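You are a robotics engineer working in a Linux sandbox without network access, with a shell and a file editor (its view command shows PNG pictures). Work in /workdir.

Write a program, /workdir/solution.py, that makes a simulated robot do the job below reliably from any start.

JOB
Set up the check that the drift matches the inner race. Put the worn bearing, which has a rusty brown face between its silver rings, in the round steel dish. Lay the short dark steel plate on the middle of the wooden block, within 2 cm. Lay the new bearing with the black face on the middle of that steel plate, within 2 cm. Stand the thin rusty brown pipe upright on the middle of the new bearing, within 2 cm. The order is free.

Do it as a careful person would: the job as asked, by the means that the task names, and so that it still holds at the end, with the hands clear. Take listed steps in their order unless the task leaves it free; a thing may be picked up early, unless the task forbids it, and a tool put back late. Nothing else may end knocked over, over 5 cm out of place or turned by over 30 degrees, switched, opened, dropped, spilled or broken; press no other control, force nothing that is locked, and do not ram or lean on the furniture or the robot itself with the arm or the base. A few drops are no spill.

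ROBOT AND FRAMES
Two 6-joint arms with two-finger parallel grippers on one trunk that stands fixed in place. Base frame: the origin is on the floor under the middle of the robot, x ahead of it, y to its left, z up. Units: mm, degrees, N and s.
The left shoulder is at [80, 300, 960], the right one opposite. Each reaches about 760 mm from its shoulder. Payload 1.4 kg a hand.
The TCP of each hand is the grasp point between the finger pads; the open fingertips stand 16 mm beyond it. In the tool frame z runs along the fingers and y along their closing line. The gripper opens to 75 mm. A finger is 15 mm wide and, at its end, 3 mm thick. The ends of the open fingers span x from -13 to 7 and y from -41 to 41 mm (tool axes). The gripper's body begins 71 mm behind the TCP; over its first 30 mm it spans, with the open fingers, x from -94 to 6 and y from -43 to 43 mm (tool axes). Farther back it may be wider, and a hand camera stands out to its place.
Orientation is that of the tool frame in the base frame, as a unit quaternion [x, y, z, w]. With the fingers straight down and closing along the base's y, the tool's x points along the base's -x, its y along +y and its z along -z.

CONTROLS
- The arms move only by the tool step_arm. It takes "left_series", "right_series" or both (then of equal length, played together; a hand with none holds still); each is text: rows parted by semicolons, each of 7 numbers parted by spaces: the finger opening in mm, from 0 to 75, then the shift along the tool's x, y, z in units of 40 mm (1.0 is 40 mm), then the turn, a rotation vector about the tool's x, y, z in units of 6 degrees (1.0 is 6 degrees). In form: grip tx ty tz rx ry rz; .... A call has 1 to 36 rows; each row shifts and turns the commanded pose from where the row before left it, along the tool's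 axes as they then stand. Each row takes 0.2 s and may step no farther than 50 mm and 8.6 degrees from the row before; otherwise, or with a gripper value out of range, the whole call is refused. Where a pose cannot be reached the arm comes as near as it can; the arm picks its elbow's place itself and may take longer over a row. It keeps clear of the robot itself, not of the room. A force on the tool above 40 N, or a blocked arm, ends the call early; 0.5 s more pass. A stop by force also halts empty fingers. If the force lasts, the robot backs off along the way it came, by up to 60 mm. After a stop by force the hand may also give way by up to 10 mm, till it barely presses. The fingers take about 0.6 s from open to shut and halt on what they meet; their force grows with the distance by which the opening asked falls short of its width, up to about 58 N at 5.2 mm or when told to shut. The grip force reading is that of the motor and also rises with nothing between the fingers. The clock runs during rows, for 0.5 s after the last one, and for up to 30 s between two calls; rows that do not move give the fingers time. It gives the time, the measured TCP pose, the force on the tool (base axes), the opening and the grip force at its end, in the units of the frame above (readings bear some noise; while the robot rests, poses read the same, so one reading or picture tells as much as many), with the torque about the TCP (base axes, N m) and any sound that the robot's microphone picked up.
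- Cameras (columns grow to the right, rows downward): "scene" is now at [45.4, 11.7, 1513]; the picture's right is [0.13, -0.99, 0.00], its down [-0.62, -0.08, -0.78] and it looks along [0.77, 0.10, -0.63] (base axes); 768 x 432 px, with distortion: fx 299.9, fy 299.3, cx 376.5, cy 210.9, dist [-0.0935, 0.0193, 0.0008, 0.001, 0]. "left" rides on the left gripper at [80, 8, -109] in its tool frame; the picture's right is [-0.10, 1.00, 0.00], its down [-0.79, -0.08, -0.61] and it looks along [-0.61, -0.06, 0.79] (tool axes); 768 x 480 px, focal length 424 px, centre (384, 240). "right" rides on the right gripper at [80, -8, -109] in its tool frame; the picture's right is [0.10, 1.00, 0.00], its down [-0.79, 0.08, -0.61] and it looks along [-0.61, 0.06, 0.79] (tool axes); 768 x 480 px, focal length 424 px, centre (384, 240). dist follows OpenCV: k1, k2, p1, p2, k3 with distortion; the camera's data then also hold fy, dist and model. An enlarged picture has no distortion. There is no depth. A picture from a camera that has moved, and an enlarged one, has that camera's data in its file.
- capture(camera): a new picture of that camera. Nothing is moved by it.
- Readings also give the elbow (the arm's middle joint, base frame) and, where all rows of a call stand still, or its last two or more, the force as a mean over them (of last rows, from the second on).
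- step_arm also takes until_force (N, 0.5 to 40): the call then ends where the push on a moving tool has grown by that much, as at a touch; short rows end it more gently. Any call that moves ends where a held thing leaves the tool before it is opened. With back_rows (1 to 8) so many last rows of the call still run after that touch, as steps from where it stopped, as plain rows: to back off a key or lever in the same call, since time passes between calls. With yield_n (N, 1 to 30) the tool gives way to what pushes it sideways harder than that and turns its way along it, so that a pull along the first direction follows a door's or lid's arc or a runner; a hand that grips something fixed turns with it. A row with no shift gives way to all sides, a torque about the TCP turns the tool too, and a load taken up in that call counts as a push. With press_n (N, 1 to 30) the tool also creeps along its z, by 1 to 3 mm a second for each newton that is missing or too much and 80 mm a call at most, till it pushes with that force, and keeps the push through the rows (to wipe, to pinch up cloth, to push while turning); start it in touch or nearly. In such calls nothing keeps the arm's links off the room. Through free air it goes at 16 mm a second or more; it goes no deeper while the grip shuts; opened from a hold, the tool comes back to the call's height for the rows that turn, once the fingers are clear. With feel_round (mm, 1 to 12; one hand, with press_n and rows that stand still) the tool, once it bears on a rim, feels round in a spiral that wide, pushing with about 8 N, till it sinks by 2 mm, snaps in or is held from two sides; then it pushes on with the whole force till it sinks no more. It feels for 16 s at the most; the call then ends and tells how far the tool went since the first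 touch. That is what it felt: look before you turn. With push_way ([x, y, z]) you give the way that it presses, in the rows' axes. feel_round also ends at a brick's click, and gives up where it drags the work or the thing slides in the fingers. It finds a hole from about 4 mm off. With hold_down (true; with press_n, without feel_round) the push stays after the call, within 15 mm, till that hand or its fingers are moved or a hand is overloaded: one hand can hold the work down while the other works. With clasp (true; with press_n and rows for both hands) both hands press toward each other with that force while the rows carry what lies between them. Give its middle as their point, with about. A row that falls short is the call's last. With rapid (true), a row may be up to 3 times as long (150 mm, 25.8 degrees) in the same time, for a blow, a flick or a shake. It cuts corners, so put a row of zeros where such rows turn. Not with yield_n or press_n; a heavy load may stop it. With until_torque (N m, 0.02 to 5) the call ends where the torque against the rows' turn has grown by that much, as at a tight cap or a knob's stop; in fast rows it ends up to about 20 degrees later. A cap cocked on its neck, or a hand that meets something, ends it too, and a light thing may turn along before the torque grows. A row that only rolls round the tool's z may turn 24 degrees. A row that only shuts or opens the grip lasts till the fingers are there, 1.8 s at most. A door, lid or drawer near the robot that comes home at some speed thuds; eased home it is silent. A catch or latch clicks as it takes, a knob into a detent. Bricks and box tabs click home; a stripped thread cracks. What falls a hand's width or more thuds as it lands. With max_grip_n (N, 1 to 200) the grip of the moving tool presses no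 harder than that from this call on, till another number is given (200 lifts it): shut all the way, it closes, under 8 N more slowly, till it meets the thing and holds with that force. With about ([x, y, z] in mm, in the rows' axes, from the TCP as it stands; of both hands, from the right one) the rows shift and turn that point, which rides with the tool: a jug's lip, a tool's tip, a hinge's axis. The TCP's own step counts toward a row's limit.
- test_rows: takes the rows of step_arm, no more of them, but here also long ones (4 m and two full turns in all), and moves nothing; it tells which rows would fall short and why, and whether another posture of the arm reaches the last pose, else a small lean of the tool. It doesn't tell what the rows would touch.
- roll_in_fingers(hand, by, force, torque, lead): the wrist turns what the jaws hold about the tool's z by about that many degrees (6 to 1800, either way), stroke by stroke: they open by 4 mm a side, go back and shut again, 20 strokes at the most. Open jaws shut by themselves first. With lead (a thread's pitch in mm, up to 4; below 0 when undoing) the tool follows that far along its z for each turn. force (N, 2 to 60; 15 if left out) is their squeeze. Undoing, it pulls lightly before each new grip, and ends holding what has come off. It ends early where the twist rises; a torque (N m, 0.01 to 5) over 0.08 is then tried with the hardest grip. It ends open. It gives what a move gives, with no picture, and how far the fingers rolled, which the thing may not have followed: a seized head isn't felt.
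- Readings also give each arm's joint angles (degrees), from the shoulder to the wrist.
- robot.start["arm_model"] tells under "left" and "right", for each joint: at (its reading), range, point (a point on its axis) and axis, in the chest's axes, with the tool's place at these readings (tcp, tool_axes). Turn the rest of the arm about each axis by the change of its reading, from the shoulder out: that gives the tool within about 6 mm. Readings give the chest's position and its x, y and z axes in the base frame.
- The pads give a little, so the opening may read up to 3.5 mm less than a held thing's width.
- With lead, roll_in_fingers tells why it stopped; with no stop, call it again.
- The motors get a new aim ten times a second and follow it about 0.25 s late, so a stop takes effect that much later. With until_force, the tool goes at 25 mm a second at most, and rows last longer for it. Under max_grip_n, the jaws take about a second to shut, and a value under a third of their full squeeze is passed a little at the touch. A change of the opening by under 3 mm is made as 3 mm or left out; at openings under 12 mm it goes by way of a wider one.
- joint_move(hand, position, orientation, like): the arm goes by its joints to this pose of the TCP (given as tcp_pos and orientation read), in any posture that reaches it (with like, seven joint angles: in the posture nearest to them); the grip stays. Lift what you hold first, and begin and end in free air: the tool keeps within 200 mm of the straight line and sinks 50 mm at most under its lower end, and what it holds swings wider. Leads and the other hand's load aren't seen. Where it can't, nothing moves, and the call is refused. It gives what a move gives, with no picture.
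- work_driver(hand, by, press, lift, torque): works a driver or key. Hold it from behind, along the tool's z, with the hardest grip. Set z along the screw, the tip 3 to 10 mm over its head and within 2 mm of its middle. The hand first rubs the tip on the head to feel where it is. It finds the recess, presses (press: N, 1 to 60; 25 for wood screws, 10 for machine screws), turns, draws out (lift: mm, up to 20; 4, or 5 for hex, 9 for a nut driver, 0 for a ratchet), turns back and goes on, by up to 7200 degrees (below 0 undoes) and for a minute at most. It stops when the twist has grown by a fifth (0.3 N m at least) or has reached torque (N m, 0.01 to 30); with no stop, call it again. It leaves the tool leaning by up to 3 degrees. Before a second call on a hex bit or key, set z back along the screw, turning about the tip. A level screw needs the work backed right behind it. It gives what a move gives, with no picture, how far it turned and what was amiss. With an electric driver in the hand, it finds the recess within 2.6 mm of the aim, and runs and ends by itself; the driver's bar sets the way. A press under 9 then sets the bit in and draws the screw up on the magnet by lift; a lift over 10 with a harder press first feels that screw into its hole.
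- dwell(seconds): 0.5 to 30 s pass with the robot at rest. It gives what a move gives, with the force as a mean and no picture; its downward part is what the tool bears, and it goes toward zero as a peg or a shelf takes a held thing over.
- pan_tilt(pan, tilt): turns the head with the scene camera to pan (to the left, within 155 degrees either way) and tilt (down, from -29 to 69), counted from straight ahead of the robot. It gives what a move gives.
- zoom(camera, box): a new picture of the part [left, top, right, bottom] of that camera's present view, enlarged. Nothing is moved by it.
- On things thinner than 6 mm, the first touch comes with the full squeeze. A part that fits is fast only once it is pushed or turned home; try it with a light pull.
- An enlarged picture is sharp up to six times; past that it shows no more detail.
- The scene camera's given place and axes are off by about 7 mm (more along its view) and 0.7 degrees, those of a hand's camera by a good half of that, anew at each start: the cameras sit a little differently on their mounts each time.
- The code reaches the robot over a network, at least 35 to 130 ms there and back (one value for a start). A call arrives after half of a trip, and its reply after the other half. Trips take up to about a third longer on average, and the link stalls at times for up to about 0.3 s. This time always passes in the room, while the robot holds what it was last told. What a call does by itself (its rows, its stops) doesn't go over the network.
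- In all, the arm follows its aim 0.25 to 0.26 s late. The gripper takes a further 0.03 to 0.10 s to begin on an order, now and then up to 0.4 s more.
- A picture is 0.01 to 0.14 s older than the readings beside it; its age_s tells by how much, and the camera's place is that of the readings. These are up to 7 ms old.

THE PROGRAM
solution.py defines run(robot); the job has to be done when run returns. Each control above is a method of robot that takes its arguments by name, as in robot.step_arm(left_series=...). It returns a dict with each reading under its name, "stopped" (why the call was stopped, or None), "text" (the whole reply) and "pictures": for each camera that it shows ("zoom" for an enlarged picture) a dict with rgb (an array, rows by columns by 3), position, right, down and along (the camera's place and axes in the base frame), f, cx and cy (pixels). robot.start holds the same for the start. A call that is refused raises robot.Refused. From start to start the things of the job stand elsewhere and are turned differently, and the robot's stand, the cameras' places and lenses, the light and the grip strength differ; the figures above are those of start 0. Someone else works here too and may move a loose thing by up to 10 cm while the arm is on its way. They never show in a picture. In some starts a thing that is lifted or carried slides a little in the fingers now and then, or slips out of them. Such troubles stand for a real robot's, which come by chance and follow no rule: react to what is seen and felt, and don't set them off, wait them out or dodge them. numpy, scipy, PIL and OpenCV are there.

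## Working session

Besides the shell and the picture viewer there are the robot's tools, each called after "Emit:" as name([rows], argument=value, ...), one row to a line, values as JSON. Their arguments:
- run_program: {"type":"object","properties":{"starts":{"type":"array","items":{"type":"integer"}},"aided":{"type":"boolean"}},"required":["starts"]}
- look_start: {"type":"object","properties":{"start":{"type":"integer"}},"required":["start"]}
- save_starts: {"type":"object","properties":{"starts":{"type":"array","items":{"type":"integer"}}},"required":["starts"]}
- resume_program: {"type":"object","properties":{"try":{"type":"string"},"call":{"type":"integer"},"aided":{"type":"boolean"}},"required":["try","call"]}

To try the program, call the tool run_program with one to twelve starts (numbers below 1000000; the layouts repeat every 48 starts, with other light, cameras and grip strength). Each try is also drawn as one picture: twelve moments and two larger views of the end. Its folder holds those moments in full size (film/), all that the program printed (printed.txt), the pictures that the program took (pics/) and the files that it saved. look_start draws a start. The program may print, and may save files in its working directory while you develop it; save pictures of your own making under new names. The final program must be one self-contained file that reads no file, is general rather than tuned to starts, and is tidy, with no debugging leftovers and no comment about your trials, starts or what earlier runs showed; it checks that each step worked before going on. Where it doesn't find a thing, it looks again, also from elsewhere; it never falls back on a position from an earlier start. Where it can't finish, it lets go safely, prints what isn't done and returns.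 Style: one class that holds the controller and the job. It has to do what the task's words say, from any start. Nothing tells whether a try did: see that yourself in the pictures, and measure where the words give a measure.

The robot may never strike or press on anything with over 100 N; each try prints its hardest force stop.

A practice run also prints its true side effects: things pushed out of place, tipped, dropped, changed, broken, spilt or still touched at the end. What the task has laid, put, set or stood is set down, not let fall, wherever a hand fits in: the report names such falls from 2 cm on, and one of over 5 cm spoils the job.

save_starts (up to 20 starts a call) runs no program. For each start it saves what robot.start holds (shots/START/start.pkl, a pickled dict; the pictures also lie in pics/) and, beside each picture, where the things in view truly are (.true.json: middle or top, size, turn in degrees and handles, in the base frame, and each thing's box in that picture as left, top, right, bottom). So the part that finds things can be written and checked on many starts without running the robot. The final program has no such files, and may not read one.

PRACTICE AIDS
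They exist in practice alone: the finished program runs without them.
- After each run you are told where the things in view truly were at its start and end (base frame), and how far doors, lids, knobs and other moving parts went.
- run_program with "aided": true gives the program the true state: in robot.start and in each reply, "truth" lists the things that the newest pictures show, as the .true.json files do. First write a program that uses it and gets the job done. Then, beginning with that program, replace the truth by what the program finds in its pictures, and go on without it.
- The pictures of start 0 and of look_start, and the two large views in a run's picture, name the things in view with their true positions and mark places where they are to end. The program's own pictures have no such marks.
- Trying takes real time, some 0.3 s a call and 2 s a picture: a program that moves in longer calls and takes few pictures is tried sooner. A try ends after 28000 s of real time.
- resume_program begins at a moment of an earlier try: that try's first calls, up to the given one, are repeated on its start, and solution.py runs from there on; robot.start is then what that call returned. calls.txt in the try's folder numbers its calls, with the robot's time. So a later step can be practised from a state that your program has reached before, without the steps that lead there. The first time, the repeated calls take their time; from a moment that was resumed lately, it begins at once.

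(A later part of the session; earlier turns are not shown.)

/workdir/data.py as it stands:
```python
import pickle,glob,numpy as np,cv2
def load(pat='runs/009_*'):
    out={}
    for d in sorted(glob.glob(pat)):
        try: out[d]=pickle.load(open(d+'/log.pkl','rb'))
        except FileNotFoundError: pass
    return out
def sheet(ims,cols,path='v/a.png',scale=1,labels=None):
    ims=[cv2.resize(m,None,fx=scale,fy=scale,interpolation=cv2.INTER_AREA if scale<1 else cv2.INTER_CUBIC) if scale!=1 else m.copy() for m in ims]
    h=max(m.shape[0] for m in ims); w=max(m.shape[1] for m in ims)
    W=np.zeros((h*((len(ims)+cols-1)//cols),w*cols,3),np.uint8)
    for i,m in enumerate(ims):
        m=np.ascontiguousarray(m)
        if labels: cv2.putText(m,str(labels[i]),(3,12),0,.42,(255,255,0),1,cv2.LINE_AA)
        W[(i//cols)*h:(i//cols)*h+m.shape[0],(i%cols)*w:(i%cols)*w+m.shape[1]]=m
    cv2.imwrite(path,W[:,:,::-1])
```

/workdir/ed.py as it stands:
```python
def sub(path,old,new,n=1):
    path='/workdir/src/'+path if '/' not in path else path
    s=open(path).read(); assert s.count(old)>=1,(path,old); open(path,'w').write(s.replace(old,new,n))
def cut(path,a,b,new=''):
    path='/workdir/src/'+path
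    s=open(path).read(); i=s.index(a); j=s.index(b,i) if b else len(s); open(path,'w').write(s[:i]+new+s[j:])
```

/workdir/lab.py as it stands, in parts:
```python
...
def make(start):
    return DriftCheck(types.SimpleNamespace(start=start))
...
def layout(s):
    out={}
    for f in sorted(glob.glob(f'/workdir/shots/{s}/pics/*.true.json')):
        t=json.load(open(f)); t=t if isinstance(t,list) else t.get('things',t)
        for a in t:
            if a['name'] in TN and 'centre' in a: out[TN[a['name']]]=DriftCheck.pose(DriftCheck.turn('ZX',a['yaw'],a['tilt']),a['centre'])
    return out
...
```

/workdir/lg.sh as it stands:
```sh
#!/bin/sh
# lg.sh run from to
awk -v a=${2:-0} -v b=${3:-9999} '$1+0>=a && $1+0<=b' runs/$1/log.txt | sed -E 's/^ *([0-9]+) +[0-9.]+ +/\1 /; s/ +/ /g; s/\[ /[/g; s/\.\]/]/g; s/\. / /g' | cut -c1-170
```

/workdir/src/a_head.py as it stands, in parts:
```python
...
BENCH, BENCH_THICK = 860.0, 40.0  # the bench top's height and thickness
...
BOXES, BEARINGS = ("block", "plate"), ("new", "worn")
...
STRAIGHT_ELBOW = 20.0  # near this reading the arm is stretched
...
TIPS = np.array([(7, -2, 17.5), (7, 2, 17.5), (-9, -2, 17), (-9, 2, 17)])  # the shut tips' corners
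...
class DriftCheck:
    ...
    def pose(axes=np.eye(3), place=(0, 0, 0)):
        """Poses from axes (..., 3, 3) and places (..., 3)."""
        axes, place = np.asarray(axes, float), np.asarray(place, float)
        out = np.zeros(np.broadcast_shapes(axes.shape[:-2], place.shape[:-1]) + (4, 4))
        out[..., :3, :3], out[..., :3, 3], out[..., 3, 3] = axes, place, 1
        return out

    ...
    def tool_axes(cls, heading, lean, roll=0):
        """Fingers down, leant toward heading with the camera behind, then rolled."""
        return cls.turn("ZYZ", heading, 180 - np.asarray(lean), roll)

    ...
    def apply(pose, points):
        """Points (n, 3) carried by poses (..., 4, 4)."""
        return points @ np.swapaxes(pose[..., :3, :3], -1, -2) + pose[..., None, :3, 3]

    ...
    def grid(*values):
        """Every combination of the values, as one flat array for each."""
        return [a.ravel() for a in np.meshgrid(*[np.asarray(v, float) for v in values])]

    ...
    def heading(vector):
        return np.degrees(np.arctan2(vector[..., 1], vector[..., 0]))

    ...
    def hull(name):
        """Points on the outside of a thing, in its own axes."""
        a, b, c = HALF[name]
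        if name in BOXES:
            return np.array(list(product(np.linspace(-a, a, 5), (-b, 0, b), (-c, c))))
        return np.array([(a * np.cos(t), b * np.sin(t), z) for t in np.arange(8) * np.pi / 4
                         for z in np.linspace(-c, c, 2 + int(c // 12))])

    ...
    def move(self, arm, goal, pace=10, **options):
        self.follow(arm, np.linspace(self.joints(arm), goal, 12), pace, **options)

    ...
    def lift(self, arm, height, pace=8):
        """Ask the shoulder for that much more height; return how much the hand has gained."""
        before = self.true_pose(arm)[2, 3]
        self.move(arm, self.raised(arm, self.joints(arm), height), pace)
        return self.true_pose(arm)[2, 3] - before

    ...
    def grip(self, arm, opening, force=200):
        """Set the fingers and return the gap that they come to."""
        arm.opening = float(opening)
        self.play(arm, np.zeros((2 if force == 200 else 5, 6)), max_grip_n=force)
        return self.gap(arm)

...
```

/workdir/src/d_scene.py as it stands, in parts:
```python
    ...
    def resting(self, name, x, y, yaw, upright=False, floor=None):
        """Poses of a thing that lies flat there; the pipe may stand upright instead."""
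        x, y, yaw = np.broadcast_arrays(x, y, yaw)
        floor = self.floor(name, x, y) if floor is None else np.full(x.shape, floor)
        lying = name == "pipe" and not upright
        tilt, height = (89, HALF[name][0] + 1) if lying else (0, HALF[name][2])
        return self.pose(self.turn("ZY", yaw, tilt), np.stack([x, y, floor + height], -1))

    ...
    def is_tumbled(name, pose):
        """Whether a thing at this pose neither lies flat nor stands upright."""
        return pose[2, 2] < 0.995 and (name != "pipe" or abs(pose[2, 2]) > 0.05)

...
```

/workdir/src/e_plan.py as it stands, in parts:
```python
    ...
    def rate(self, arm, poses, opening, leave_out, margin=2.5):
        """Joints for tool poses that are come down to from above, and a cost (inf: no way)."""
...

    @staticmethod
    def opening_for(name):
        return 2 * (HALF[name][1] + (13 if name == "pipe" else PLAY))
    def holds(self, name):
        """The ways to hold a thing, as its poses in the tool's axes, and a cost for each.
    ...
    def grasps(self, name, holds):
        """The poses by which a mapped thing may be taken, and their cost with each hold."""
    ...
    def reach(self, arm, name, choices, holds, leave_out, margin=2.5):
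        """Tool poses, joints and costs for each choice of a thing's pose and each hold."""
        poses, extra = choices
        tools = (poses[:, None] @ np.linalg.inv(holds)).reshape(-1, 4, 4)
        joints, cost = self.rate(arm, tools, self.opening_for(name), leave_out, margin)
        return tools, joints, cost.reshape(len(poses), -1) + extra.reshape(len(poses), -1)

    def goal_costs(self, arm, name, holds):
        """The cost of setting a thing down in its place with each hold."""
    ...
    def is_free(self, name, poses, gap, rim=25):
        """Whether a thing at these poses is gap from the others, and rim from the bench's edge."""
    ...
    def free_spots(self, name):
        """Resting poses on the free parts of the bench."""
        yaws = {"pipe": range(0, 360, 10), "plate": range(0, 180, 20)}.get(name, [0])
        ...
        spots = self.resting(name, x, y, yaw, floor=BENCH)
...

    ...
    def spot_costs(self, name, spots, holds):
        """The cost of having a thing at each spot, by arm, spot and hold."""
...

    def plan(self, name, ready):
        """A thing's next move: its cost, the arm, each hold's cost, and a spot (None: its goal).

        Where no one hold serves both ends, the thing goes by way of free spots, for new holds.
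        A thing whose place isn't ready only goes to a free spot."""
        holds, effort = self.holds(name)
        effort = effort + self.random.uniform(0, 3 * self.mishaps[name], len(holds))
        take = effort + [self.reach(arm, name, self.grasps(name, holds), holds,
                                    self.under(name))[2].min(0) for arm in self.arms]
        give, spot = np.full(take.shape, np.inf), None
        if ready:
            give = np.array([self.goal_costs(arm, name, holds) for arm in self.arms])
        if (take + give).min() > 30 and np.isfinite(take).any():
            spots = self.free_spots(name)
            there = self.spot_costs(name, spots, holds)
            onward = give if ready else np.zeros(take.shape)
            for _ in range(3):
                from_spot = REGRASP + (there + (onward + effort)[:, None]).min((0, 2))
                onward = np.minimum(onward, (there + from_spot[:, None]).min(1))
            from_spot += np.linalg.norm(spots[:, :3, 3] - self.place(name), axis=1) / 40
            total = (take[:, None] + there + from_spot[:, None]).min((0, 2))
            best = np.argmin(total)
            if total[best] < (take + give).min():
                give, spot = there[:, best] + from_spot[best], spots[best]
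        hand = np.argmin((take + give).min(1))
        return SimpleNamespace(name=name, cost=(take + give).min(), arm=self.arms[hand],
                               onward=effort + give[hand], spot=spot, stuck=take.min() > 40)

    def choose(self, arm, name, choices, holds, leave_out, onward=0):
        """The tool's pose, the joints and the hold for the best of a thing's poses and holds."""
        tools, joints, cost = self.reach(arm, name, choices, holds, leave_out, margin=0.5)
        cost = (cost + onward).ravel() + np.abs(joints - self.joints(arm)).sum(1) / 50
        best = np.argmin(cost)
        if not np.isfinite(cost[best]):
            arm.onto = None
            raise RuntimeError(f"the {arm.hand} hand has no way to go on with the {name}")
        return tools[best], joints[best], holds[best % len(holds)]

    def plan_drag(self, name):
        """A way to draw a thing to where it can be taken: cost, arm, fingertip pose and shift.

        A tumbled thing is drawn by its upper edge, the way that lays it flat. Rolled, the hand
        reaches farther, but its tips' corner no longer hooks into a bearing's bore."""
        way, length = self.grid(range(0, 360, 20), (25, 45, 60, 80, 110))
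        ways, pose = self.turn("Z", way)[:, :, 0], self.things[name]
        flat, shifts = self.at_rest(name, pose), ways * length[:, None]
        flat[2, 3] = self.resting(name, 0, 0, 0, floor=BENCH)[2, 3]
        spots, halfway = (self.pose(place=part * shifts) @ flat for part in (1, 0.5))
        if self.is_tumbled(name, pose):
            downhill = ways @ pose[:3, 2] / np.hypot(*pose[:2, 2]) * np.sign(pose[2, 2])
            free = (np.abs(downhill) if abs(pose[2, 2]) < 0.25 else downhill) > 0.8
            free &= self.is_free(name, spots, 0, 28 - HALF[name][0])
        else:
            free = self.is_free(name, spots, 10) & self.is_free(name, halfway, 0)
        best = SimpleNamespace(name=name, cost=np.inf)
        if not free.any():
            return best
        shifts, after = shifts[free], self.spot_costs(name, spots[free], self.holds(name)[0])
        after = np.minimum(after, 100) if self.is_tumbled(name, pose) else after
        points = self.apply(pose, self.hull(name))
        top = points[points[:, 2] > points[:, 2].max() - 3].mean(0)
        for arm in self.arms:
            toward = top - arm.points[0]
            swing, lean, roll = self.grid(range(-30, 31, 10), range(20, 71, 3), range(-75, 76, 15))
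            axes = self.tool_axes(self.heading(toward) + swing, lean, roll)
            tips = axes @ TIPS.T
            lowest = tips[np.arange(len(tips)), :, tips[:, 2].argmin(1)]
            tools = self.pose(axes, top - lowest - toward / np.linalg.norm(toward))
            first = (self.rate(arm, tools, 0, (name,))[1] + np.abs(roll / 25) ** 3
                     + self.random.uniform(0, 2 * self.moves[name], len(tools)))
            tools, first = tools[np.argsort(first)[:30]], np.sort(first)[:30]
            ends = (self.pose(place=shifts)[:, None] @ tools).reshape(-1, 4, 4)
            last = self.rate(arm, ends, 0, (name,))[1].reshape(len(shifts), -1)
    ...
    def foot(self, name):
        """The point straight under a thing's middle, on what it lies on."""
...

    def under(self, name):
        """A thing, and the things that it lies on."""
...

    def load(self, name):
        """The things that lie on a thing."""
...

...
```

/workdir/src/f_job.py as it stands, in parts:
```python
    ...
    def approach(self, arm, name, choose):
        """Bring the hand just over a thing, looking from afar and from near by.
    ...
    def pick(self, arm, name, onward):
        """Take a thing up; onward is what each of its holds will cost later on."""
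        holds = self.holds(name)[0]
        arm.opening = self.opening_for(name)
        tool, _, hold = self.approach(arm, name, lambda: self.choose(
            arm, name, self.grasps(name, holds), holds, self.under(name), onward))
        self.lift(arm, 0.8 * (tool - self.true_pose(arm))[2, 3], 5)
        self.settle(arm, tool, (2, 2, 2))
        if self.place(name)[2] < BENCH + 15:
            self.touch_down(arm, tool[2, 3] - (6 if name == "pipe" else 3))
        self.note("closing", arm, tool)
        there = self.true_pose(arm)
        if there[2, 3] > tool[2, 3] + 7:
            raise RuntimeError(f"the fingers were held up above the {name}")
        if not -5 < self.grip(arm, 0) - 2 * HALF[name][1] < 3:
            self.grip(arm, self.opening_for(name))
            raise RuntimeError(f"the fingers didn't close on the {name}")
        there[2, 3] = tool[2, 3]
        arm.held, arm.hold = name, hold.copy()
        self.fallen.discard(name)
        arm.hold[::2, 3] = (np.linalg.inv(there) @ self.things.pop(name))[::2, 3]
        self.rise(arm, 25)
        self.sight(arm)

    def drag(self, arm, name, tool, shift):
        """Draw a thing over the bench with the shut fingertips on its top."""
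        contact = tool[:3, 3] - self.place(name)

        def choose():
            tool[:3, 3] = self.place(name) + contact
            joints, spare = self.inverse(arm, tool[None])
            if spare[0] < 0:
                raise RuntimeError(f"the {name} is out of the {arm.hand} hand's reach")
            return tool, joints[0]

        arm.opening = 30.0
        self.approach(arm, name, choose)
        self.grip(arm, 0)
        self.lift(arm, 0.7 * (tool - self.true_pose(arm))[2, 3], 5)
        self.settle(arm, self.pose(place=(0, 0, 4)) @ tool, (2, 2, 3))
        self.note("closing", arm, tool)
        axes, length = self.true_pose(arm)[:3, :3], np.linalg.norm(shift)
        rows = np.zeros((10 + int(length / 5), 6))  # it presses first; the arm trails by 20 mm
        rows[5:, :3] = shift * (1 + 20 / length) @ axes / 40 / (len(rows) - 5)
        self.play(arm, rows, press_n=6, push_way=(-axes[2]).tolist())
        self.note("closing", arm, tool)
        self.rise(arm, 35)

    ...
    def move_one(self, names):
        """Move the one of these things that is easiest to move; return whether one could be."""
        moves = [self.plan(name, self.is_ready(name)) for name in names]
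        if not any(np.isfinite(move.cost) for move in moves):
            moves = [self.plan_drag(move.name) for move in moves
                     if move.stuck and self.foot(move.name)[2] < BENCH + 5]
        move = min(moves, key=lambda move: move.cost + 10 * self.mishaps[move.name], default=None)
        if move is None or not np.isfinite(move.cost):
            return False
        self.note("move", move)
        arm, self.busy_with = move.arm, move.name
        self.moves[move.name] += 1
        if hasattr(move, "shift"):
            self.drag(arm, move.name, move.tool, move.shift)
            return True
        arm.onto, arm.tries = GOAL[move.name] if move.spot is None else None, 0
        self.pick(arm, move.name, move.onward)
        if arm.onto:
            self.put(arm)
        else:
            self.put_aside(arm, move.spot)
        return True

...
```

```bash
cd /workdir && python3 - <<'EOF'
from ed import *
sub('e_plan.py','''        take = effort + [self.reach(arm, name, self.grasps(name, holds), holds,
                                    self.under(name))[2].min(0) for arm in self.arms]
''','''        takes = [self.reach(arm, name, self.grasps(name, holds), holds, self.under(name))[1:]
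                 for arm in self.arms]
        take = effort + [cost.min(0) for _, cost in takes]
        elbow = max(joints[cost.ravel() < 40, 2].max(initial=0) for joints, cost in takes)
''')
sub('e_plan.py','''        hand = np.argmin((take + give).min(1))
        return SimpleNamespace(name=name, cost=(take + give).min(), arm=self.arms[hand],
                               onward=effort + give[hand], spot=spot, stuck=take.min() > 40)
''','''        hand, cost = np.argmin((take + give).min(1)), (take + give).min()
        barely_reached = name in BEARINGS and elbow < STRAIGHT_ELBOW + 14
        return SimpleNamespace(name=name, cost=cost, arm=self.arms[hand], onward=effort + give[hand],
                               spot=spot, stuck=barely_reached or take.min() > 40 and np.isinf(cost))

    def cheapest(self, arm, name, joints, cost):
        """Which of these joints cost least, with the way there; raise where none will do."""
        cost = cost.ravel() + np.abs(joints - self.joints(arm)).sum(1) / 50
        if np.isinf(cost.min()):
            arm.onto = None
            raise RuntimeError(f"the {arm.hand} hand has no way to go on with the {name}")
        return np.argmin(cost)
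''')
cut('e_plan.py','''        cost = (cost + onward).ravel() + np.abs(joints''','''    def plan_drag''','''        best = self.cheapest(arm, name, joints, cost + onward)
        return tools[best], joints[best], holds[best % len(holds)]

    def drags(self, arm, name, shifts, margin=2.5):
        """Tool poses and joints with the shut fingertips on a thing's top, and each shift's cost.

        Rolled, the hand reaches farther, but its tips' corner hooks less into a bearing's bore."""
        points = self.apply(self.things[name], self.hull(name))
        top = points[points[:, 2] > points[:, 2].max() - 3].mean(0)
        swing, lean, roll = self.grid(range(-30, 31, 10), range(20, 71, 3), range(-75, 76, 15))
        axes = self.tool_axes(self.heading(top - arm.points[0]) + swing, lean, roll)
        tips = axes @ TIPS.T
        tools = self.pose(axes, top - tips[np.arange(len(tips)), :, tips[:, 2].argmin(1)])
        joints, first = self.rate(arm, tools, 0, (name,), margin)
        first += np.abs(roll / 30) ** 3
        best = np.argsort(first)[:30]
        ends = (self.pose(place=shifts)[:, None] @ tools[best]).reshape(-1, 4, 4)
        last = self.rate(arm, ends, 0, (name,), margin)[1].reshape(len(shifts), -1)
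        return tools[best], joints[best], first[best] + last

''')
sub('e_plan.py','''        """A way to draw a thing to where it can be taken: cost, arm, fingertip pose and shift.

        A tumbled thing is drawn by its upper edge, the way that lays it flat. Rolled, the hand
        reaches farther, but its tips' corner no longer hooks into a bearing's bore."""''','''        """A way to draw a thing to where it can be taken: its cost, the arm and the shift.

        A tumbled thing is drawn by its upper edge, the way that lays it flat."""''')
cut('e_plan.py','''        best = SimpleNamespace(name=name, cost=np.inf)''','''    @staticmethod
    def may_touch''','''        if not free.any():
            return SimpleNamespace(name=name, cost=np.inf)
        after = self.spot_costs(name, spots[free], self.holds(name)[0]).min((0, 2))
        after = np.minimum(after, 100) if self.is_tumbled(name, pose) else after
        cost = (after + length[free] / 8 + self.random.uniform(0, 2 * self.moves[name], len(after))
                + [self.drags(arm, name, shifts[free])[2].min(1) for arm in self.arms])
        hand, best = np.unravel_index(np.argmin(cost), cost.shape)
        return SimpleNamespace(name=name, cost=cost.min(), arm=self.arms[hand], shift=shifts[free][best])

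''')
cut('f_job.py','''    def drag(self, arm, name, tool, shift):''','''        self.grip(arm, 0)
        self.lift(arm, 0.7''','''    def drag(self, arm, name, shift):
        """Draw a thing over the bench with the shut fingertips on its top."""
        def choose():
            tools, joints, cost = self.drags(arm, name, shift[None], margin=0.5)
            best = self.cheapest(arm, name, joints, cost)
            return tools[best], joints[best]

        arm.opening = 30.0
        tool, _ = self.approach(arm, name, choose)
''')
sub('f_job.py','self.drag(arm, move.name, move.tool, move.shift)','self.drag(arm, move.name, move.shift)')
sub('f_job.py','''        if not any(np.isfinite(move.cost) for move in moves):
            moves = [self.plan_drag(move.name) for move in moves
                     if move.stuck and self.foot(move.name)[2] < BENCH + 5]
''','''        if all(move.stuck or np.isinf(move.cost) for move in moves):
            drags = [self.plan_drag(move.name) for move in moves
                     if move.stuck and self.foot(move.name)[2] < BENCH + 5]
            moves = [drag for drag in drags if np.isfinite(drag.cost)] or moves
''')
sub('f_job.py','if move is None or not np.isfinite(move.cost):','if move is None or np.isinf(move.cost):')
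EOF
sh mk.sh; sed -n 1,60p lab.py
```

```text
import numpy as np,cv2,pickle,glob,types,time
from data import *
np.set_printoptions(precision=1,suppress=True,linewidth=170)
import os
SRC=''.join(open(f).read() for f in sorted(glob.glob('/workdir/src/[a-f]_*.py')))
exec(compile(SRC,'sol','exec'))
def make(start):
    return DriftCheck(types.SimpleNamespace(start=start))
def draw(J,im,view,name,cam_pose,col=(0,255,0),k=1):
    P=cam_pose.copy(); eye=-P[:3,3]@P[:3,:3]
    if name in ROUND:
        sp=J.turn('Z',J.heading(eye)); P=P@J.pose(sp); eye=eye@sp
    pl,w,*ns=J.outline(name); f=np.maximum(*[eye@n.T-(pl*n).sum(1) for n in ns])>0
    for a,b in zip(J.pixels(view,J.apply(P,pl-.2*w))[f],J.pixels(view,J.apply(P,pl+.2*w))[f]):
        if np.abs(a).max()<5000: cv2.line(im,tuple(np.int32(((a+.5)*k-.5)*16)),tuple(np.int32(((b+.5)*k-.5)*16)),col,1,cv2.LINE_AA,4)
def toolpose(st,h): return DriftCheck.pose(Rotation.from_quat(st[h+'_orientation']).as_matrix(),st[h+'_tcp_pos'])
import json
TN={'worn bearing':'worn','new bearing':'new','short press plate':'plate','hardwood block':'block','steel drift pipe':'pipe','steel parts dish':'dish'}
def layout(s):
    out={}
    for f in sorted(glob.glob(f'/workdir/shots/{s}/pics/*.true.json')):
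        t=json.load(open(f)); t=t if isinstance(t,list) else t.get('things',t)
        for a in t:
            if a['name'] in TN and 'centre' in a: out[TN[a['name']]]=DriftCheck.pose(DriftCheck.turn('ZX',a['yaw'],a['tilt']),a['centre'])
    return out
def pic(path):
    d=json.load(open(path+'.json')); d['rgb']=cv2.imread(path+'.png')[:,:,::-1].copy(); return d
```

```bash
cd /workdir && python3 - <<'EOF'
from lab import *
import pickle
rows=[]
for s in range(48):
    try: L=layout(s)
    except Exception as e: continue
    r={n:min(np.linalg.norm(L[n][:2,3]-(80,y)) for y in(300,-300)) for n in ('plate','new','worn','pipe') if n in L}
    if r: rows.append([r.get(n,0) for n in ('plate','new','worn','pipe')])
rows=np.array(rows); print(len(rows)); print(np.sort(rows,0)[[0,len(rows)//2,-6,-3,-1]])
EOF
grep -h "isn't seen" -B1 -A1 runs/029*/log.txt runs/030*/log.txt runs/027*/log.txt| grep -v '^--' | cut -c1-200 | head -5; cat src/x_base.py | cut -c1-200
```

```text
48
[[412.6 460.2 541.1 351.9]
 [495.6 550.6 624.5 450.1]
 [522.7 581.5 663.5 494.6]
 [526.1 599.2 678.9 499.5]
 [583.3 606.7 683.6 509.3]]
 51 112.3   located plate 0.15 tw [ 1.1 -1.7 -0.9] sh [ 16.1 -23.    5.2] q [ 12  39  71  59  56 -75]
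 51 112.3 PRINT Looking again: the plate isn't seen where it was.
 57 122.4 survey edge 496.0 block 0.71 [ 637 -144  879] dish 0.57 [612 192 881] plate 0.68 [ 534 -103  866] new 0.73 [594 -31 866] worn 0.62 [610 194 880] pipe 0.61 [ 538 -242  873]
 24  58.5   located worn 0.12 tw [-1.8 -0.7  1.2] sh [-28.8  -9.4   0.9] q [16 57 45 34 86 -2]
 24  58.5 PRINT Looking again: the worn isn't seen where it was.

np.set_printoptions(precision=1, suppress=True, linewidth=200)
MODEL={'left': {'at': [-0.16, 26.6, 0.0, 93.12, 59.82, 89.64, -0.24], 'range': [[-148.0, 173.0], [-88.0, 118.0], [0.0, 0.0], [2.0, 175.0], [-88.0, 88.0], [2.0, 178.0], [-118.0, 118.0]], 'point': [[60.
class X(DriftCheck):
    def __init__(s,robot,hand='right'):
        s.robot=robot; s.now=dict(robot.start); s.now['arm_model']=MODEL
        s.view_of=lambda p: SimpleNamespace(pose=np.eye(4)); s.now['pictures']={'left':0,'right':0}
        s.arm=s.read_arm(hand); s.arm.opening=0.
    def look(s,tag):
        r=s.robot.zoom(camera="scene", box=[300,60,540,240]); h=s.arm.hand
        T={a['name']:a for a in r.get('truth') or [] if 'centre' in a}
        p=T.get('steel drift pipe',{}); b=T.get('new bearing',{})
        print(tag,np.array(s.now[h+'_tcp_pos']),s.joints(s.arm),'gap',s.now[h+'_finger_gap'],'F',s.now[h+'_contact_force'],'pipe',p.get('centre'),p.get('tilt'),'new',b.get('centre'))
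    def wrist(s,deg):
        s.move(s.arm,s.joints(s.arm)+np.array([0,0,0,deg,0,0.]),3)
```

Emit:
run_program(starts=[150,142,137,118], aided=true)

```text
start 150: the program ran to its end; ended at 286 s after 165 calls; force stops 0; side effects: none; picture: runs/034_start150/film.png
truly, at the start (base frame, mm): worn bearing middle [699.0, 203.0, 866.0], turned 59.0 degrees; short press plate middle [544.0, -1.0, 866.0], turned -90.0 degrees; hardwood block top [670.0, 75.0, 898.0], turned -90.0 degrees; new bearing middle [622.0, 215.0, 866.0], turned 4.0 degrees; steel drift pipe middle [574.0, -176.0, 872.0], turned -85.0 degrees; new bearing inner race middle [622.0, 215.0, 866.0], turned to 0.0 degrees (shut 0.0, open 360.0); steel parts dish middle [639.0, 399.0, 881.0], turned -77.0 degrees; worn bearing inner race middle [699.0, 203.0, 866.0], turned to 0.0 degrees (shut 0.0, open 360.0); hardwood block middle [670.0, 75.0, 879.0], turned -90.0 degrees
truly, at the end (base frame, mm): worn bearing middle [641.0, 404.0, 880.0], turned 65.0 degrees; dish top [639.0, 399.0, 874.0], turned -77.0 degrees; short press plate middle [668.0, 74.0, 904.0], turned -20.0 degrees; hardwood block top [670.0, 75.0, 898.0], turned -90.0 degrees; new bearing middle [673.0, 71.0, 916.0], turned -6.0 degrees; steel drift pipe middle [574.0, -176.0, 872.0], turned -85.0 degrees; worn bearing inner race middle [641.0, 404.0, 880.0], turned to -0.1 degrees (shut 0.0, open 360.0); steel parts dish middle [639.0, 399.0, 881.0], turned -77.0 degrees
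truly, parts that move: new bearing inner race turns from 0 (shut) to 360 (open) degrees: 0 at the start, 0 to 0 on the way, 0 at the end; worn bearing inner race turns from 0 (shut) to 360 (open) degrees: 0 at the start, -0.4 to 0 on the way, -0.1 at the end; shaft seal box lid turns from 0 (shut) to 150 (open) degrees: -0 at the start, -0 to -0 on the way, -0 at the end; repair kit box lid turns from 0 (shut) to 150 (open) degrees: -0 at the start, -0 to -0 on the way, -0 at the end
Looking again: the worn isn't seen where it was.
Not done: the pipe isn't seen in its place on the new.

start 142: the program ran to its end; ended at 408 s after 241 calls; force stops 0; side effects: none; picture: runs/034_start142/film.png
truly, at the start (base frame, mm): worn bearing middle [691.0, 4.0, 866.0], turned -52.0 degrees; dish top [644.0, 252.0, 874.0], turned -39.0 degrees; short press plate middle [547.0, -134.0, 866.0], turned -90.0 degrees; hardwood block top [670.0, -123.0, 898.0], turned -90.0 degrees; new bearing middle [606.0, 13.0, 866.0], turned 131.0 degrees; steel drift pipe middle [574.0, -226.0, 872.0], turned -85.0 degrees; steel parts dish middle [644.0, 252.0, 881.0], turned -39.0 degrees; hardwood block middle [670.0, -123.0, 879.0], turned -90.0 degrees; new bearing inner race middle [606.0, 13.0, 866.0], turned to 0.0 degrees (shut 0.0, open 360.0); worn bearing inner race middle [691.0, 4.0, 866.0], turned to 0.0 degrees (shut 0.0, open 360.0); long nut driver middle [798.0, 437.0, 871.0], turned -90.0 degrees
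truly, at the end (base frame, mm): worn bearing middle [636.0, 255.0, 880.0], turned -33.0 degrees; dish top [644.0, 252.0, 874.0], turned -39.0 degrees; short press plate middle [670.0, -121.0, 904.0], turned -160.0 degrees; hardwood block top [670.0, -123.0, 898.0], turned -90.0 degrees; new bearing middle [673.0, -116.0, 916.0], turned 121.0 degrees; steel drift pipe middle [674.0, -117.0, 990.0], turned 71.0 degrees; worn bearing inner race middle [636.0, 255.0, 880.0], turned to 0.1 degrees (shut 0.0, open 360.0); steel parts dish middle [644.0, 252.0, 881.0], turned -39.0 degrees
truly, parts that move: new bearing inner race turns from 0 (shut) to 360 (open) degrees: 0 at the start, -38.5 to 0 on the way, -38.5 at the end; worn bearing inner race turns from 0 (shut) to 360 (open) degrees: 0 at the start, 0 to 0.2 on the way, 0.1 at the end; front puller jaw turns from -6 (shut) to 28 (open) degrees: -0.3 at the start, -0.3 to -0.3 on the way, -0.3 at the end

start 137: the program ran to its end; ended at 386 s after 219 calls; force stops 0; side effects: none; picture: runs/034_start137/film.png
truly, at the start (base frame, mm): worn bearing middle [702.0, -68.0, 866.0], turned 61.0 degrees; dish top [652.0, 190.0, 874.0], turned 72.0 degrees; short press plate middle [572.0, -197.0, 866.0], turned -90.0 degrees; hardwood block top [670.0, -173.0, 898.0], turned -90.0 degrees; new bearing middle [607.0, -60.0, 866.0], turned 171.0 degrees; steel drift pipe middle [574.0, -276.0, 872.0], turned -85.0 degrees; steel parts dish middle [652.0, 190.0, 881.0], turned 72.0 degrees; hardwood block middle [670.0, -173.0, 879.0], turned -90.0 degrees; new bearing inner race middle [607.0, -60.0, 866.0], turned to 0.0 degrees (shut 0.0, open 360.0); worn bearing inner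 race middle [702.0, -68.0, 866.0], turned to 0.0 degrees (shut 0.0, open 360.0); long nut driver middle [798.0, 387.0, 871.0], turned -90.0 degrees
truly, at the end (base frame, mm): worn bearing middle [637.0, 194.0, 880.0], turned 99.0 degrees; dish top [652.0, 190.0, 874.0], turned 72.0 degrees; short press plate middle [667.0, -175.0, 904.0], turned -160.0 degrees; hardwood block top [670.0, -173.0, 898.0], turned -90.0 degrees; new bearing middle [672.0, -176.0, 916.0], turned 161.0 degrees; steel drift pipe middle [670.0, -175.0, 990.0], turned 21.0 degrees; worn bearing inner race middle [637.0, 194.0, 880.0], turned to 0.0 degrees (shut 0.0, open 360.0); steel parts dish middle [652.0, 190.0, 881.0], turned 72.0 degrees
truly, parts that move: new bearing inner race turns from 0 (shut) to 360 (open) degrees: 0 at the start, -0.9 to 0.6 on the way, 0.6 at the end; worn bearing inner race turns from 0 (shut) to 360 (open) degrees: 0 at the start, 0 to 0 on the way, 0 at the end; front puller jaw turns from -6 (shut) to 28 (open) degrees: -0.3 at the start, -0.3 to -0.3 on the way, -0.3 at the end; upper puller jaw turns from -6 (shut) to 28 (open) degrees: 21 at the start, 21 to 21 on the way, 21 at the end; puller spindle slides from -60 (shut) to 2 (open) mm: 0 at the start, 0 to 0 on the way, 0 at the end

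start 118: the program ran to its end; ended at 403 s after 222 calls; force stops 0; side effects: none; picture: runs/034_start118/film.png
truly, at the start (base frame, mm): worn bearing middle [687.0, 32.0, 866.0], turned 134.0 degrees; dish top [638.0, 287.0, 874.0], turned -2.0 degrees; short press plate middle [548.0, -94.0, 866.0], turned -90.0 degrees; hardwood block top [670.0, -76.0, 898.0], turned -90.0 degrees; new bearing middle [609.0, 39.0, 866.0], turned -16.0 degrees; steel drift pipe middle [574.0, -226.0, 872.0], turned -85.0 degrees; steel parts dish middle [638.0, 287.0, 881.0], turned -2.0 degrees; new bearing inner race middle [609.0, 39.0, 866.0], turned to 0.0 degrees (shut 0.0, open 360.0); hardwood block middle [670.0, -76.0, 879.0], turned -90.0 degrees; worn bearing inner race middle [687.0, 32.0, 866.0], turned to 0.0 degrees (shut 0.0, open 360.0); long nut driver middle [798.0, 437.0, 871.0], turned -90.0 degrees
truly, at the end (base frame, mm): worn bearing middle [645.0, 289.0, 880.0], turned 154.0 degrees; dish top [638.0, 287.0, 874.0], turned -2.0 degrees; short press plate middle [669.0, -73.0, 904.0], turned -159.0 degrees; hardwood block top [670.0, -76.0, 898.0], turned -90.0 degrees; new bearing middle [668.0, -75.0, 916.0], turned -26.0 degrees; steel drift pipe middle [668.0, -76.0, 990.0], turned 20.0 degrees; steel parts dish middle [638.0, 287.0, 881.0], turned -2.0 degrees; worn bearing inner race middle [645.0, 289.0, 880.0], turned to -1.0 degrees (shut 0.0, open 360.0)
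truly, parts that move: new bearing inner race turns from 0 (shut) to 360 (open) degrees: 0 at the start, -0.2 to 4.1 on the way, 3.7 at the end; worn bearing inner race turns from 0 (shut) to 360 (open) degrees: 0 at the start, -1 to 0 on the way, -1 at the end; front puller jaw turns from -6 (shut) to 28 (open) degrees: -0.3 at the start, -0.3 to -0.3 on the way, -0.3 at the end
```

```bash
cd /workdir && ./lg.sh 034_start150 100 200 | grep -v touch; ./lg.sh 030_start150 230 500 | grep -E "MOVE|PRINT|survey|located block"; ./lg.sh 026_start102 0 500 | grep -E "MOVE|PRINT|survey"
```

```text
100 released thing [677.1 73.6 917.6] z [-5.8 1.9 57 ] F [0.2, 0.0, 1.7]
107 survey edge 535.0 block 0.72 [675 76 879] dish 0.44 [644 400 881] plate 0.77 [674 75 904] new 0.71 [679 72 916] worn 0.70 [743 274 866] pipe 0.52 [577 -176 873]
107 MOVE worn left 8 ('DRAG', array([-23.5, -8.6, 0 ]))
109 located worn 0.59 tw [0.3 -2.6 -1.8] sh [-4 0.4 5.5] q [2 47 58 24 90 -1]
115 located worn 0.63 tw [0.8 -2.2 -3.1] sh [-4.3 -3.5 5.9] q [2 65 35 28 96 34]
120 closing err [-0.8 0.6 4.3] [0.3 -0.3 -0.1] F [-2.4, -1.0, 0.8] q [2 66 38 26 97 32]
121 closing err [-24.4 -7.4 -7.5] [-0.1 -6.5 0.5] F [7.2, -0.2, 2.6] q [2 53 69 1 98 34]
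128 survey edge 535.0 block 0.71 [675 76 879] dish 0.45 [644 400 881] plate 0.79 [674 75 904] new 0.73 [679 72 916] worn 0.68 [717 270 866] pipe 0.51 [577 -176 873]
128 MOVE worn left 6 goal
130 located worn 0.68 tw [1.1 -1.6 -1.8] sh [-2 1.4 5.9] q [7 47 57 31 101 10]
134 located worn 0.63 tw [1.8 -1.9 -2.6] sh [-4.4 -2.6 6 ] q [5 63 38 31 102 9]
143 closing err [-0.9 0.1 -0.3] [0.1 0 -0.2] F [-3.2, 0.2, 5.3] q [5 67 35 33 103 8]
147 hold worn 0.65 step [-0.7 -0.9 2.3 0 0 0 ] at [1.3 -0.9 16.3] gap 38.6 TRUE [711 268 888] y56 t1.0
149 located dish 0.53 tw [0.7 -2.1 -3.5] sh [-1.5 -5.8 7.6] q [-6 27 88 18 102 8]
149 hold worn 0.68 step [2 0.5 -4 0 -0 -0 ] at [3.4 -0.4 12.4] gap 38.6 TRUE [584 377 948] y67 t2.0
155 hover err [0.7 0.4 9.1] [0.2 -0.8 -0 ] F [-5.7, -0.7, -1.6] q [-8 44 74 16 100 5]
158 released thing [647.9 400 882.7] z [-0.9 -0.1 57.3] F [-1.8, -0.6, 2.1]
165 survey edge 535.0 block 0.72 [675 76 879] dish 0.50 [644 399 881] plate 0.78 [675 75 904] new 0.71 [679 72 916] worn 0.54 [647 405 880] pipe 0.50 [577 -176 873]
165 PRINT Not done: the pipe isn't seen in its place on the new.
165 end real 331
238 survey edge 535.0 block 0.74 [675 76 879] dish 0.46 [644 399 881] plate 0.75 [673 75 904] new 0.74 [674 70 916] worn 0.66 [769 135 866] pipe 0.52 [577 -176 873]
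238 MOVE worn left 20 ('DRAG', array([-61.3, 51.4, 0 ]))
257 survey edge 535.0 block 0.73 [675 76 879] dish 0.45 [644 400 881] plate 0.75 [673 75 904] new 0.73 [674 69 916] worn 0.68 [770 135 866] pipe 0.50 [577 -176 873]
257 MOVE pipe right 41 ('via', array([605., -350]), np.float64(-120.0))
286 survey edge 535.0 block 0.74 [675 76 879] dish 0.45 [644 400 881] plate 0.75 [673 75 904] new 0.75 [674 70 916] worn 0.66 [770 135 866] pipe 0.53 [606 -349 873]
286 MOVE pipe right 20 goal
303 located block 0.55 tw [1.1 4.5 0.3] sh [-0 -9.7 -14.7] q [31 53 33 49 90 -2]
307 located block 0.49 tw [-0.2 -0.8 -1.1] sh [0.4 8.8 8.6] q [4 33 58 66 69 -42]
326 PRINT Looking again: the right hand has no way to go on with the pipe.
332 survey edge 535.0 block 0.73 [675 76 879] dish 0.46 [644 399 881] plate 0.74 [673 75 904] new 0.73 [674 69 916] worn 0.65 [770 135 866] pipe 0.53 MISSING
346 survey edge 535.0 block 0.74 [675 76 879] dish 0.45 [644 400 881] plate 0.73 [673 75 904] new 0.72 [674 70 916] worn 0.68 [770 135 866] pipe 0.55 [584 -190 873]
346 MOVE pipe right 18 goal
364 PRINT Looking again: the right hand has no way to go on with the pipe.
368 survey edge 535.0 block 0.73 [675 76 879] dish 0.45 [644 400 881] plate 0.75 [673 75 904] new 0.73 [674 69 916] worn 0.67 [769 135 866] pipe 0.55 MISSING
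381 survey edge 535.0 block 0.73 [675 76 879] dish 0.46 [644 400 881] plate 0.75 [673 75 904] new 0.74 [674 70 916] worn 0.68 [770 135 866] pipe 0.58 [584 -187 873]
381 MOVE pipe right 21 goal
399 located block 0.60 tw [1.3 4.2 0.2] sh [0.7 -6.9 -8 ] q [31 52 32 50 89 -1]
406 located block 0.49 tw [-0.4 -0.9 -1.2] sh [0.2 8.7 7.5] q [4 34 56 66 69 -43]
432 survey edge 535.0 block 0.73 [675 76 879] dish 0.46 [644 400 881] plate 0.74 [673 75 904] new 0.61 [674 69 916] worn 0.65 [770 135 866] pipe 0.69 [676 70 990]
432 PRINT Not done: the worn isn't seen in its place on the dish.
12 survey edge 537.0 block 0.62 [682 79 879] dish 0.36 [645 411 881] plate 0.60 [552 0 866] new 0.67 [631 223 866] worn 0.60 [711 211 866] pipe 0.49 [581 -181 873]
18 MOVE worn left 2 goal
49 survey edge 537.0 block 0.66 [682 79 879] dish 0.46 [645 411 881] plate 0.64 [552 0 866] new 0.70 [631 223 866] worn 0.55 [655 416 880] pipe 0.49 [582 -181 873]
49 MOVE plate left 8 goal
82 survey edge 537.0 block 0.69 [682 78 879] dish 0.46 [645 412 881] plate 0.68 [683 78 904] new 0.71 [631 223 866] worn 0.53 [655 416 880] pipe 0.47 [580 -181 873]
82 MOVE new left 6 goal
115 survey edge 537.0 block 0.69 [682 78 879] dish 0.46 [645 411 881] plate 0.68 [683 78 904] new 0.67 [684 75 916] worn 0.53 [655 416 880] pipe 0.48 [580 -181 873]
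115 MOVE pipe right 47 ('via', array([607., -250]), np.float64(-110.0))
146 survey edge 537.0 block 0.69 [682 79 879] dish 0.47 [645 411 881] plate 0.68 [682 78 904] new 0.67 [684 75 916] worn 0.51 [655 416 880] pipe 0.53 [610 -252 873]
146 MOVE pipe right 27 goal
197 survey edge 537.0 block 0.68 [682 78 879] dish 0.47 [645 411 881] plate 0.68 [682 78 904] new 0.61 [683 75 916] worn 0.54 [655 416 880] pipe 0.59 [690 76 990]
```

```bash
cd /workdir && cat > t9.py <<'EOF'
from lab import *
st=pickle.load(open('shots/6/start.pkl','rb'))
def setup(J,d,edge):
    J.edge=edge; J.things={}
    for n,(x,y,yaw) in d.items():
        J.things[n]=J.resting(n,x,y,yaw)
J=make(st)
setup(J,dict(block=(675,76,90),dish=(644,399,0),plate=(675,75,-20),new=(679,72,0),worn=(647,405,0),pipe=(577,-176,-85)),535)
L=layout(6); print(L['pipe'])
for yaw in (-85,95):
  J.things['pipe']=J.resting('pipe',577,-176,yaw)
  for sh in ((0,0,0),(4,-8,-8)):
    J.arms[1].shift=np.array(sh,float)
    t=time.time(); m=J.plan('pipe',True); print(yaw,sh,m.cost,m.arm.hand,None if m.spot is None else (m.spot[:2,3],J.heading(m.spot[:3,2])),time.time()-t)
holds,eff=J.holds('pipe')
give=np.array([J.goal_costs(a,'pipe',holds) for a in J.arms]); print(give)
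spots=J.free_spots('pipe'); there=J.spot_costs('pipe',spots,holds); print(len(spots))
for i,a in enumerate(J.arms):
    c=(there[i]+give[i]).min(1); print(a.hand,'final spots',[(tuple(s[:2,3].round().astype(int).tolist()),int(round(J.heading(s[:3,2]))),int(v),int(min(999,there[1-i,k].min()))) for k,(s,v) in enumerate(zip(spots,c)) if v<60])
EOF
python3 t9.py
```

```text
[[   0.1    0.    -1.   574. ]
 [  -1.     0.    -0.1 -176. ]
 [   0.     1.     0.   872. ]
 [   0.     0.     0.     1. ]]
-85 (0, 0, 0) 38.33215465050878 right None 0.8727092742919922
-85 (4, -8, -8) inf left None 0.8830182552337646
95 (0, 0, 0) 41.63485419887802 right None 0.852867603302002
95 (4, -8, -8) inf left None 0.8315238952636719
[[inf inf inf inf inf inf inf inf inf inf inf inf inf 4.3 0.  4.  9.  inf inf inf]
 [inf inf inf inf inf inf inf inf inf inf inf inf inf inf inf inf inf inf inf inf]]
760
left final spots [((580, 100), 90, 19, 999), ((580, 150), 90, 7, 999), ((580, 200), 90, 8, 999), ((605, 200), -120, 16, 999)]
right final spots []
```

```bash
cd /workdir && cat >> t9.py <<'EOF'
d=lambda k:(tuple(spots[k][:2,3].round().astype(int).tolist()),int(round(J.heading(spots[k][:3,2]))))
both=[k for k in range(len(spots)) if there[0,k].min()<60 and there[1,k].min()<60]
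print('both',[(d(k),int(there[0,k].min()),int(there[1,k].min())) for k in both])
for i in (0,1):
    print(J.arms[i].hand, sorted({d(k)[0] for k in range(len(spots)) if there[i,k].min()<60}))
print(sorted({d(k)[0] for k in range(len(spots))}))
for k in range(len(spots)):
    if (there[0,k]+give[0]).min()<60: print(d(k),there[0,k].round())
for k in both: print(d(k),there[0,k].round())
print([ (i,np.round(h[:3,3]).tolist(),np.round(h[:3,2],2).tolist()) for i,h in enumerate(holds)])
EOF
python3 t9.py | tail -n +13
```

```text
right final spots []
both []
left [(580, 100), (580, 150), (580, 200), (605, -50), (605, 200), (605, 250), (630, 200), (630, 250), (655, 200), (655, 250)]
right [(580, -400), (580, -200), (580, -150), (580, -100), (605, -400), (605, -350), (605, -300), (605, -250), (605, -200), (605, -150), (605, -100), (630, -400), (630, -350), (630, -300), (630, -250), (630, -200), (630, -150), (630, -100), (630, -50), (655, -400), (655, -350), (655, -300), (655, -250), (655, -200), (655, -150), (655, -100), (655, -50)]
[(580, -400), (580, -350), (580, -300), (580, -250), (580, -200), (580, -150), (580, -100), (580, -50), (580, 0), (580, 50), (580, 100), (580, 150), (580, 200), (580, 250), (605, -400), (605, -350), (605, -300), (605, -250), (605, -200), (605, -150), (605, -100), (605, -50), (605, 200), (605, 250), (630, -400), (630, -350), (630, -300), (630, -250), (630, -200), (630, -150), (630, -100), (630, -50), (630, 200), (630, 250), (655, -400), (655, -350), (655, -300), (655, -250), (655, -200), (655, -150), (655, -100), (655, -50), (655, 200), (655, 250)]
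((580, 100), 90) [10. inf inf inf inf inf inf inf inf inf inf inf 14. 15. inf inf inf inf inf inf]
((580, 150), 90) [ 8. inf inf inf inf inf inf inf inf inf inf inf  6.  5.  7. inf inf inf inf inf]
((580, 200), 90) [inf inf inf inf inf inf inf inf inf inf inf inf  9.  9.  9. inf inf inf inf inf]
((605, 200), -120) [10. inf inf inf inf inf inf inf inf inf inf inf 10. 12. inf inf inf inf inf inf]
[(0, [2.0, 0.0, 8.0], [-0.86, 0.0, -0.52]), (1, [2.0, -0.0, 8.0], [0.87, -0.0, 0.48]), (2, [1.0, 0.0, 6.0], [-0.96, 0.0, -0.28]), (3, [1.0, -0.0, 6.0], [0.97, -0.0, 0.24]), (4, [-0.0, 0.0, 4.0], [-1.0, 0.0, -0.02]), (5, [-0.0, 0.0, 4.0], [1.0, -0.0, -0.02]), (6, [-1.0, 0.0, 6.0], [-0.97, 0.0, 0.24]), (7, [-1.0, 0.0, 6.0], [0.96, -0.0, -0.28]), (8, [-2.0, 0.0, 8.0], [-0.87, 0.0, 0.48]), (9, [-2.0, -0.0, 8.0], [0.86, -0.0, -0.52]), (10, [-2.0, 0.0, 9.0], [-0.72, 0.0, 0.69]), (11, [-2.0, -0.0, 9.0], [0.69, -0.0, -0.72]), (12, [-23.0, 0.0, -12.0], [-0.75, 0.0, -0.66]), (13, [-25.0, 0.0, -10.0], [-0.81, 0.0, -0.59]), (14, [-26.0, 0.0, -8.0], [-0.86, 0.0, -0.52]), (15, [-27.0, 0.0, -6.0], [-0.9, 0.0, -0.44]), (16, [-29.0, 0.0, -4.0], [-0.93, 0.0, -0.36]), (17, [29.0, -0.0, -4.0], [0.93, -0.0, -0.36]), (18, [26.0, -0.0, -8.0], [0.86, -0.0, -0.52]), (19, [22.0, -0.0, -12.0], [0.75, -0.0, -0.66])]
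```

View /workdir/runs/034_start150/film.png

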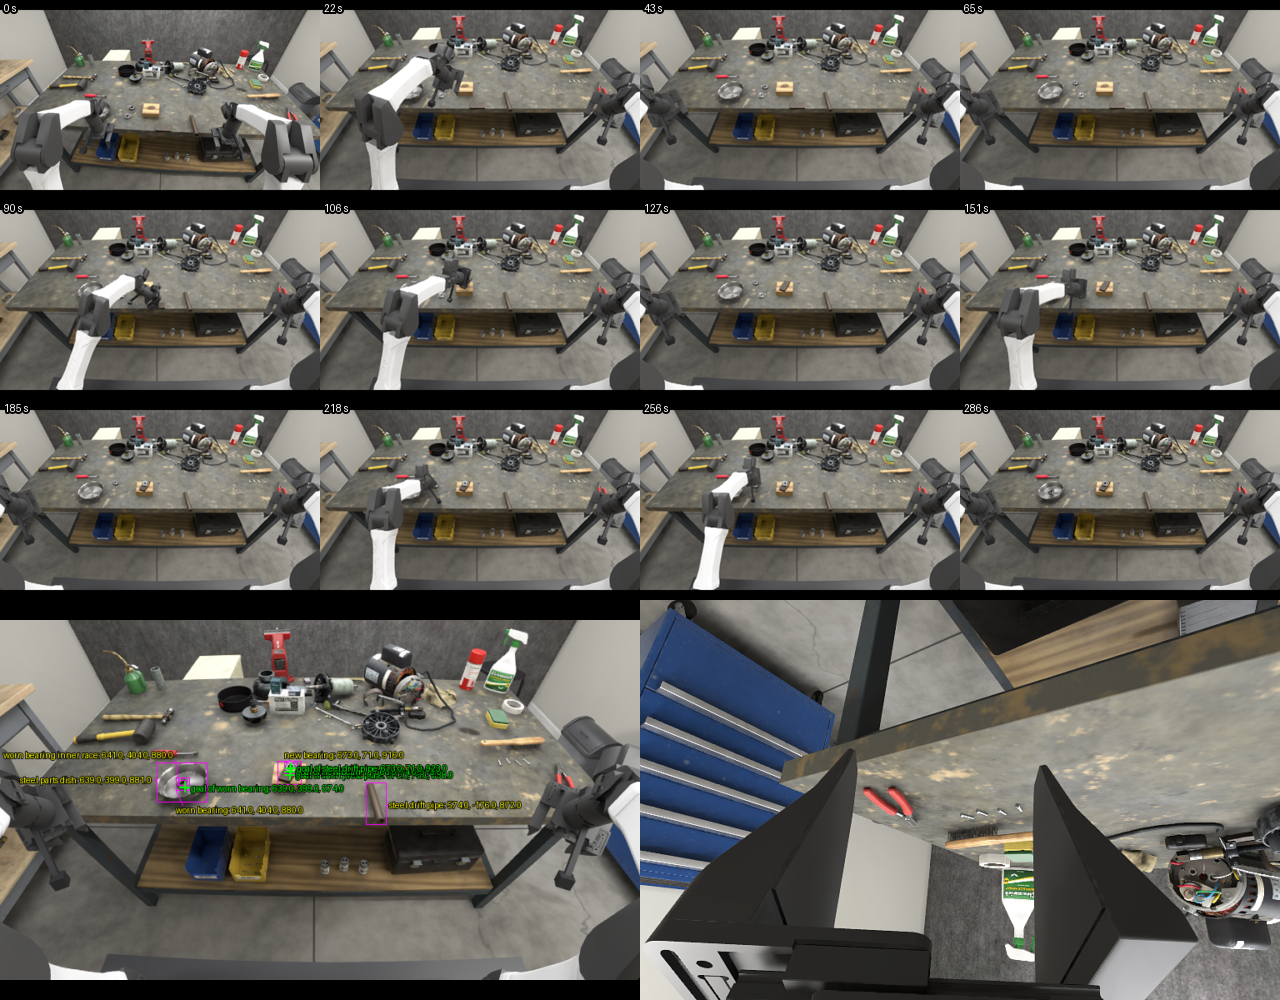

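```bash
cd /workdir && cat > t10.py <<'EOF'
from lab import *
st=pickle.load(open('shots/6/start.pkl','rb'))
def setup(J,d,edge):
    J.edge=edge; J.things={}
    for n,(x,y,yaw) in d.items():
        J.things[n]=J.resting(n,x,y,yaw)
J=make(st)
setup(J,dict(block=(675,76,90),dish=(644,399,0),plate=(675,75,-20),new=(679,72,0),worn=(647,405,0),pipe=(577,-176,5)),535)
holds,eff=J.holds('pipe')
for x,y in ((575,-25),(575,-50),(590,-50),(605,-50),(630,-50),(630,-25)):
  for yaw in (-60,-40,-20,0,20,40):
    sp=J.resting('pipe',[x,x],[y,y],[yaw,yaw+180],floor=BENCH)
    th=J.spot_costs('pipe',sp,holds)
    print((x,y,yaw),J.is_free('pipe',sp,25,-100)[0],'L',th[0].min(1).round(),'R',th[1].min(1).round())
rows=[]
for s in range(48):
    L=layout(s); b=L['block'][:2,3]; p=L['pipe'][:2,3]
    rows.append((round(np.linalg.norm(b-(80,-300))),s,b.tolist(),p.tolist(),round(np.linalg.norm(b-(80,300)))))
for r in sorted(rows)[-10:]: print(r)
EOF
python3 t10.py
```

```text
(575, -25, -60) True L [1. 1.] R [inf inf]
(575, -25, -40) True L [0. 0.] R [inf inf]
(575, -25, -20) True L [1. 1.] R [2. 2.]
(575, -25, 0) True L [1. 1.] R [1. 1.]
(575, -25, 20) False L [inf inf] R [0. 0.]
(575, -25, 40) False L [inf inf] R [0. 0.]
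(575, -50, -60) True L [1. 1.] R [inf inf]
(575, -50, -40) True L [0. 0.] R [inf inf]
(575, -50, -20) True L [1. 1.] R [2. 2.]
(575, -50, 0) True L [1. 1.] R [1. 1.]
(575, -50, 20) True L [inf inf] R [0. 0.]
(575, -50, 40) True L [inf inf] R [0. 0.]
(590, -50, -60) True L [1. 1.] R [inf inf]
(590, -50, -40) True L [0. 0.] R [inf inf]
(590, -50, -20) True L [1. 1.] R [2. 2.]
(590, -50, 0) True L [3. 3.] R [1. 1.]
(590, -50, 20) True L [inf inf] R [0. 0.]
(590, -50, 40) False L [inf inf] R [1. 1.]
(605, -50, -60) True L [6. 6.] R [inf inf]
(605, -50, -40) True L [0. 0.] R [inf inf]
(605, -50, -20) True L [1. 1.] R [2. 2.]
(605, -50, 0) True L [inf inf] R [1. 1.]
(605, -50, 20) True L [inf inf] R [0. 0.]
(605, -50, 40) False L [inf inf] R [1. 1.]
(630, -50, -60) True L [inf inf] R [inf inf]
(630, -50, -40) True L [inf inf] R [inf inf]
(630, -50, -20) True L [inf inf] R [inf inf]
(630, -50, 0) True L [inf inf] R [1. 1.]
(630, -50, 20) True L [inf inf] R [0. 0.]
(630, -50, 40) False L [inf inf] R [9. 9.]
(630, -25, -60) False L [inf inf] R [inf inf]
(630, -25, -40) True L [20. 20.] R [inf inf]
(630, -25, -20) True L [4. 4.] R [inf inf]
(630, -25, 0) True L [inf inf] R [1. 1.]
(630, -25, 20) False L [inf inf] R [0. 0.]
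(630, -25, 40) False L [inf inf] R [1. 1.]
(618, 17, [620.0, 1.0], [524.0, -226.0], 617)
(618, 33, [620.0, 1.0], [524.0, -226.0], 617)
(620, 27, [670.0, -109.0], [574.0, -226.0], 718)
(625, 24, [620.0, 14.0], [524.0, -226.0], 611)
(631, 22, [670.0, -76.0], [574.0, -226.0], 700)
(638, 11, [620.0, 40.0], [524.0, -176.0], 599)
(642, 29, [670.0, -47.0], [574.0, -276.0], 684)
(659, 21, [670.0, -6.0], [574.0, -226.0], 665)
(659, 43, [620.0, 77.0], [524.0, -176.0], 584)
(699, 6, [670.0, 75.0], [574.0, -176.0], 631)
```

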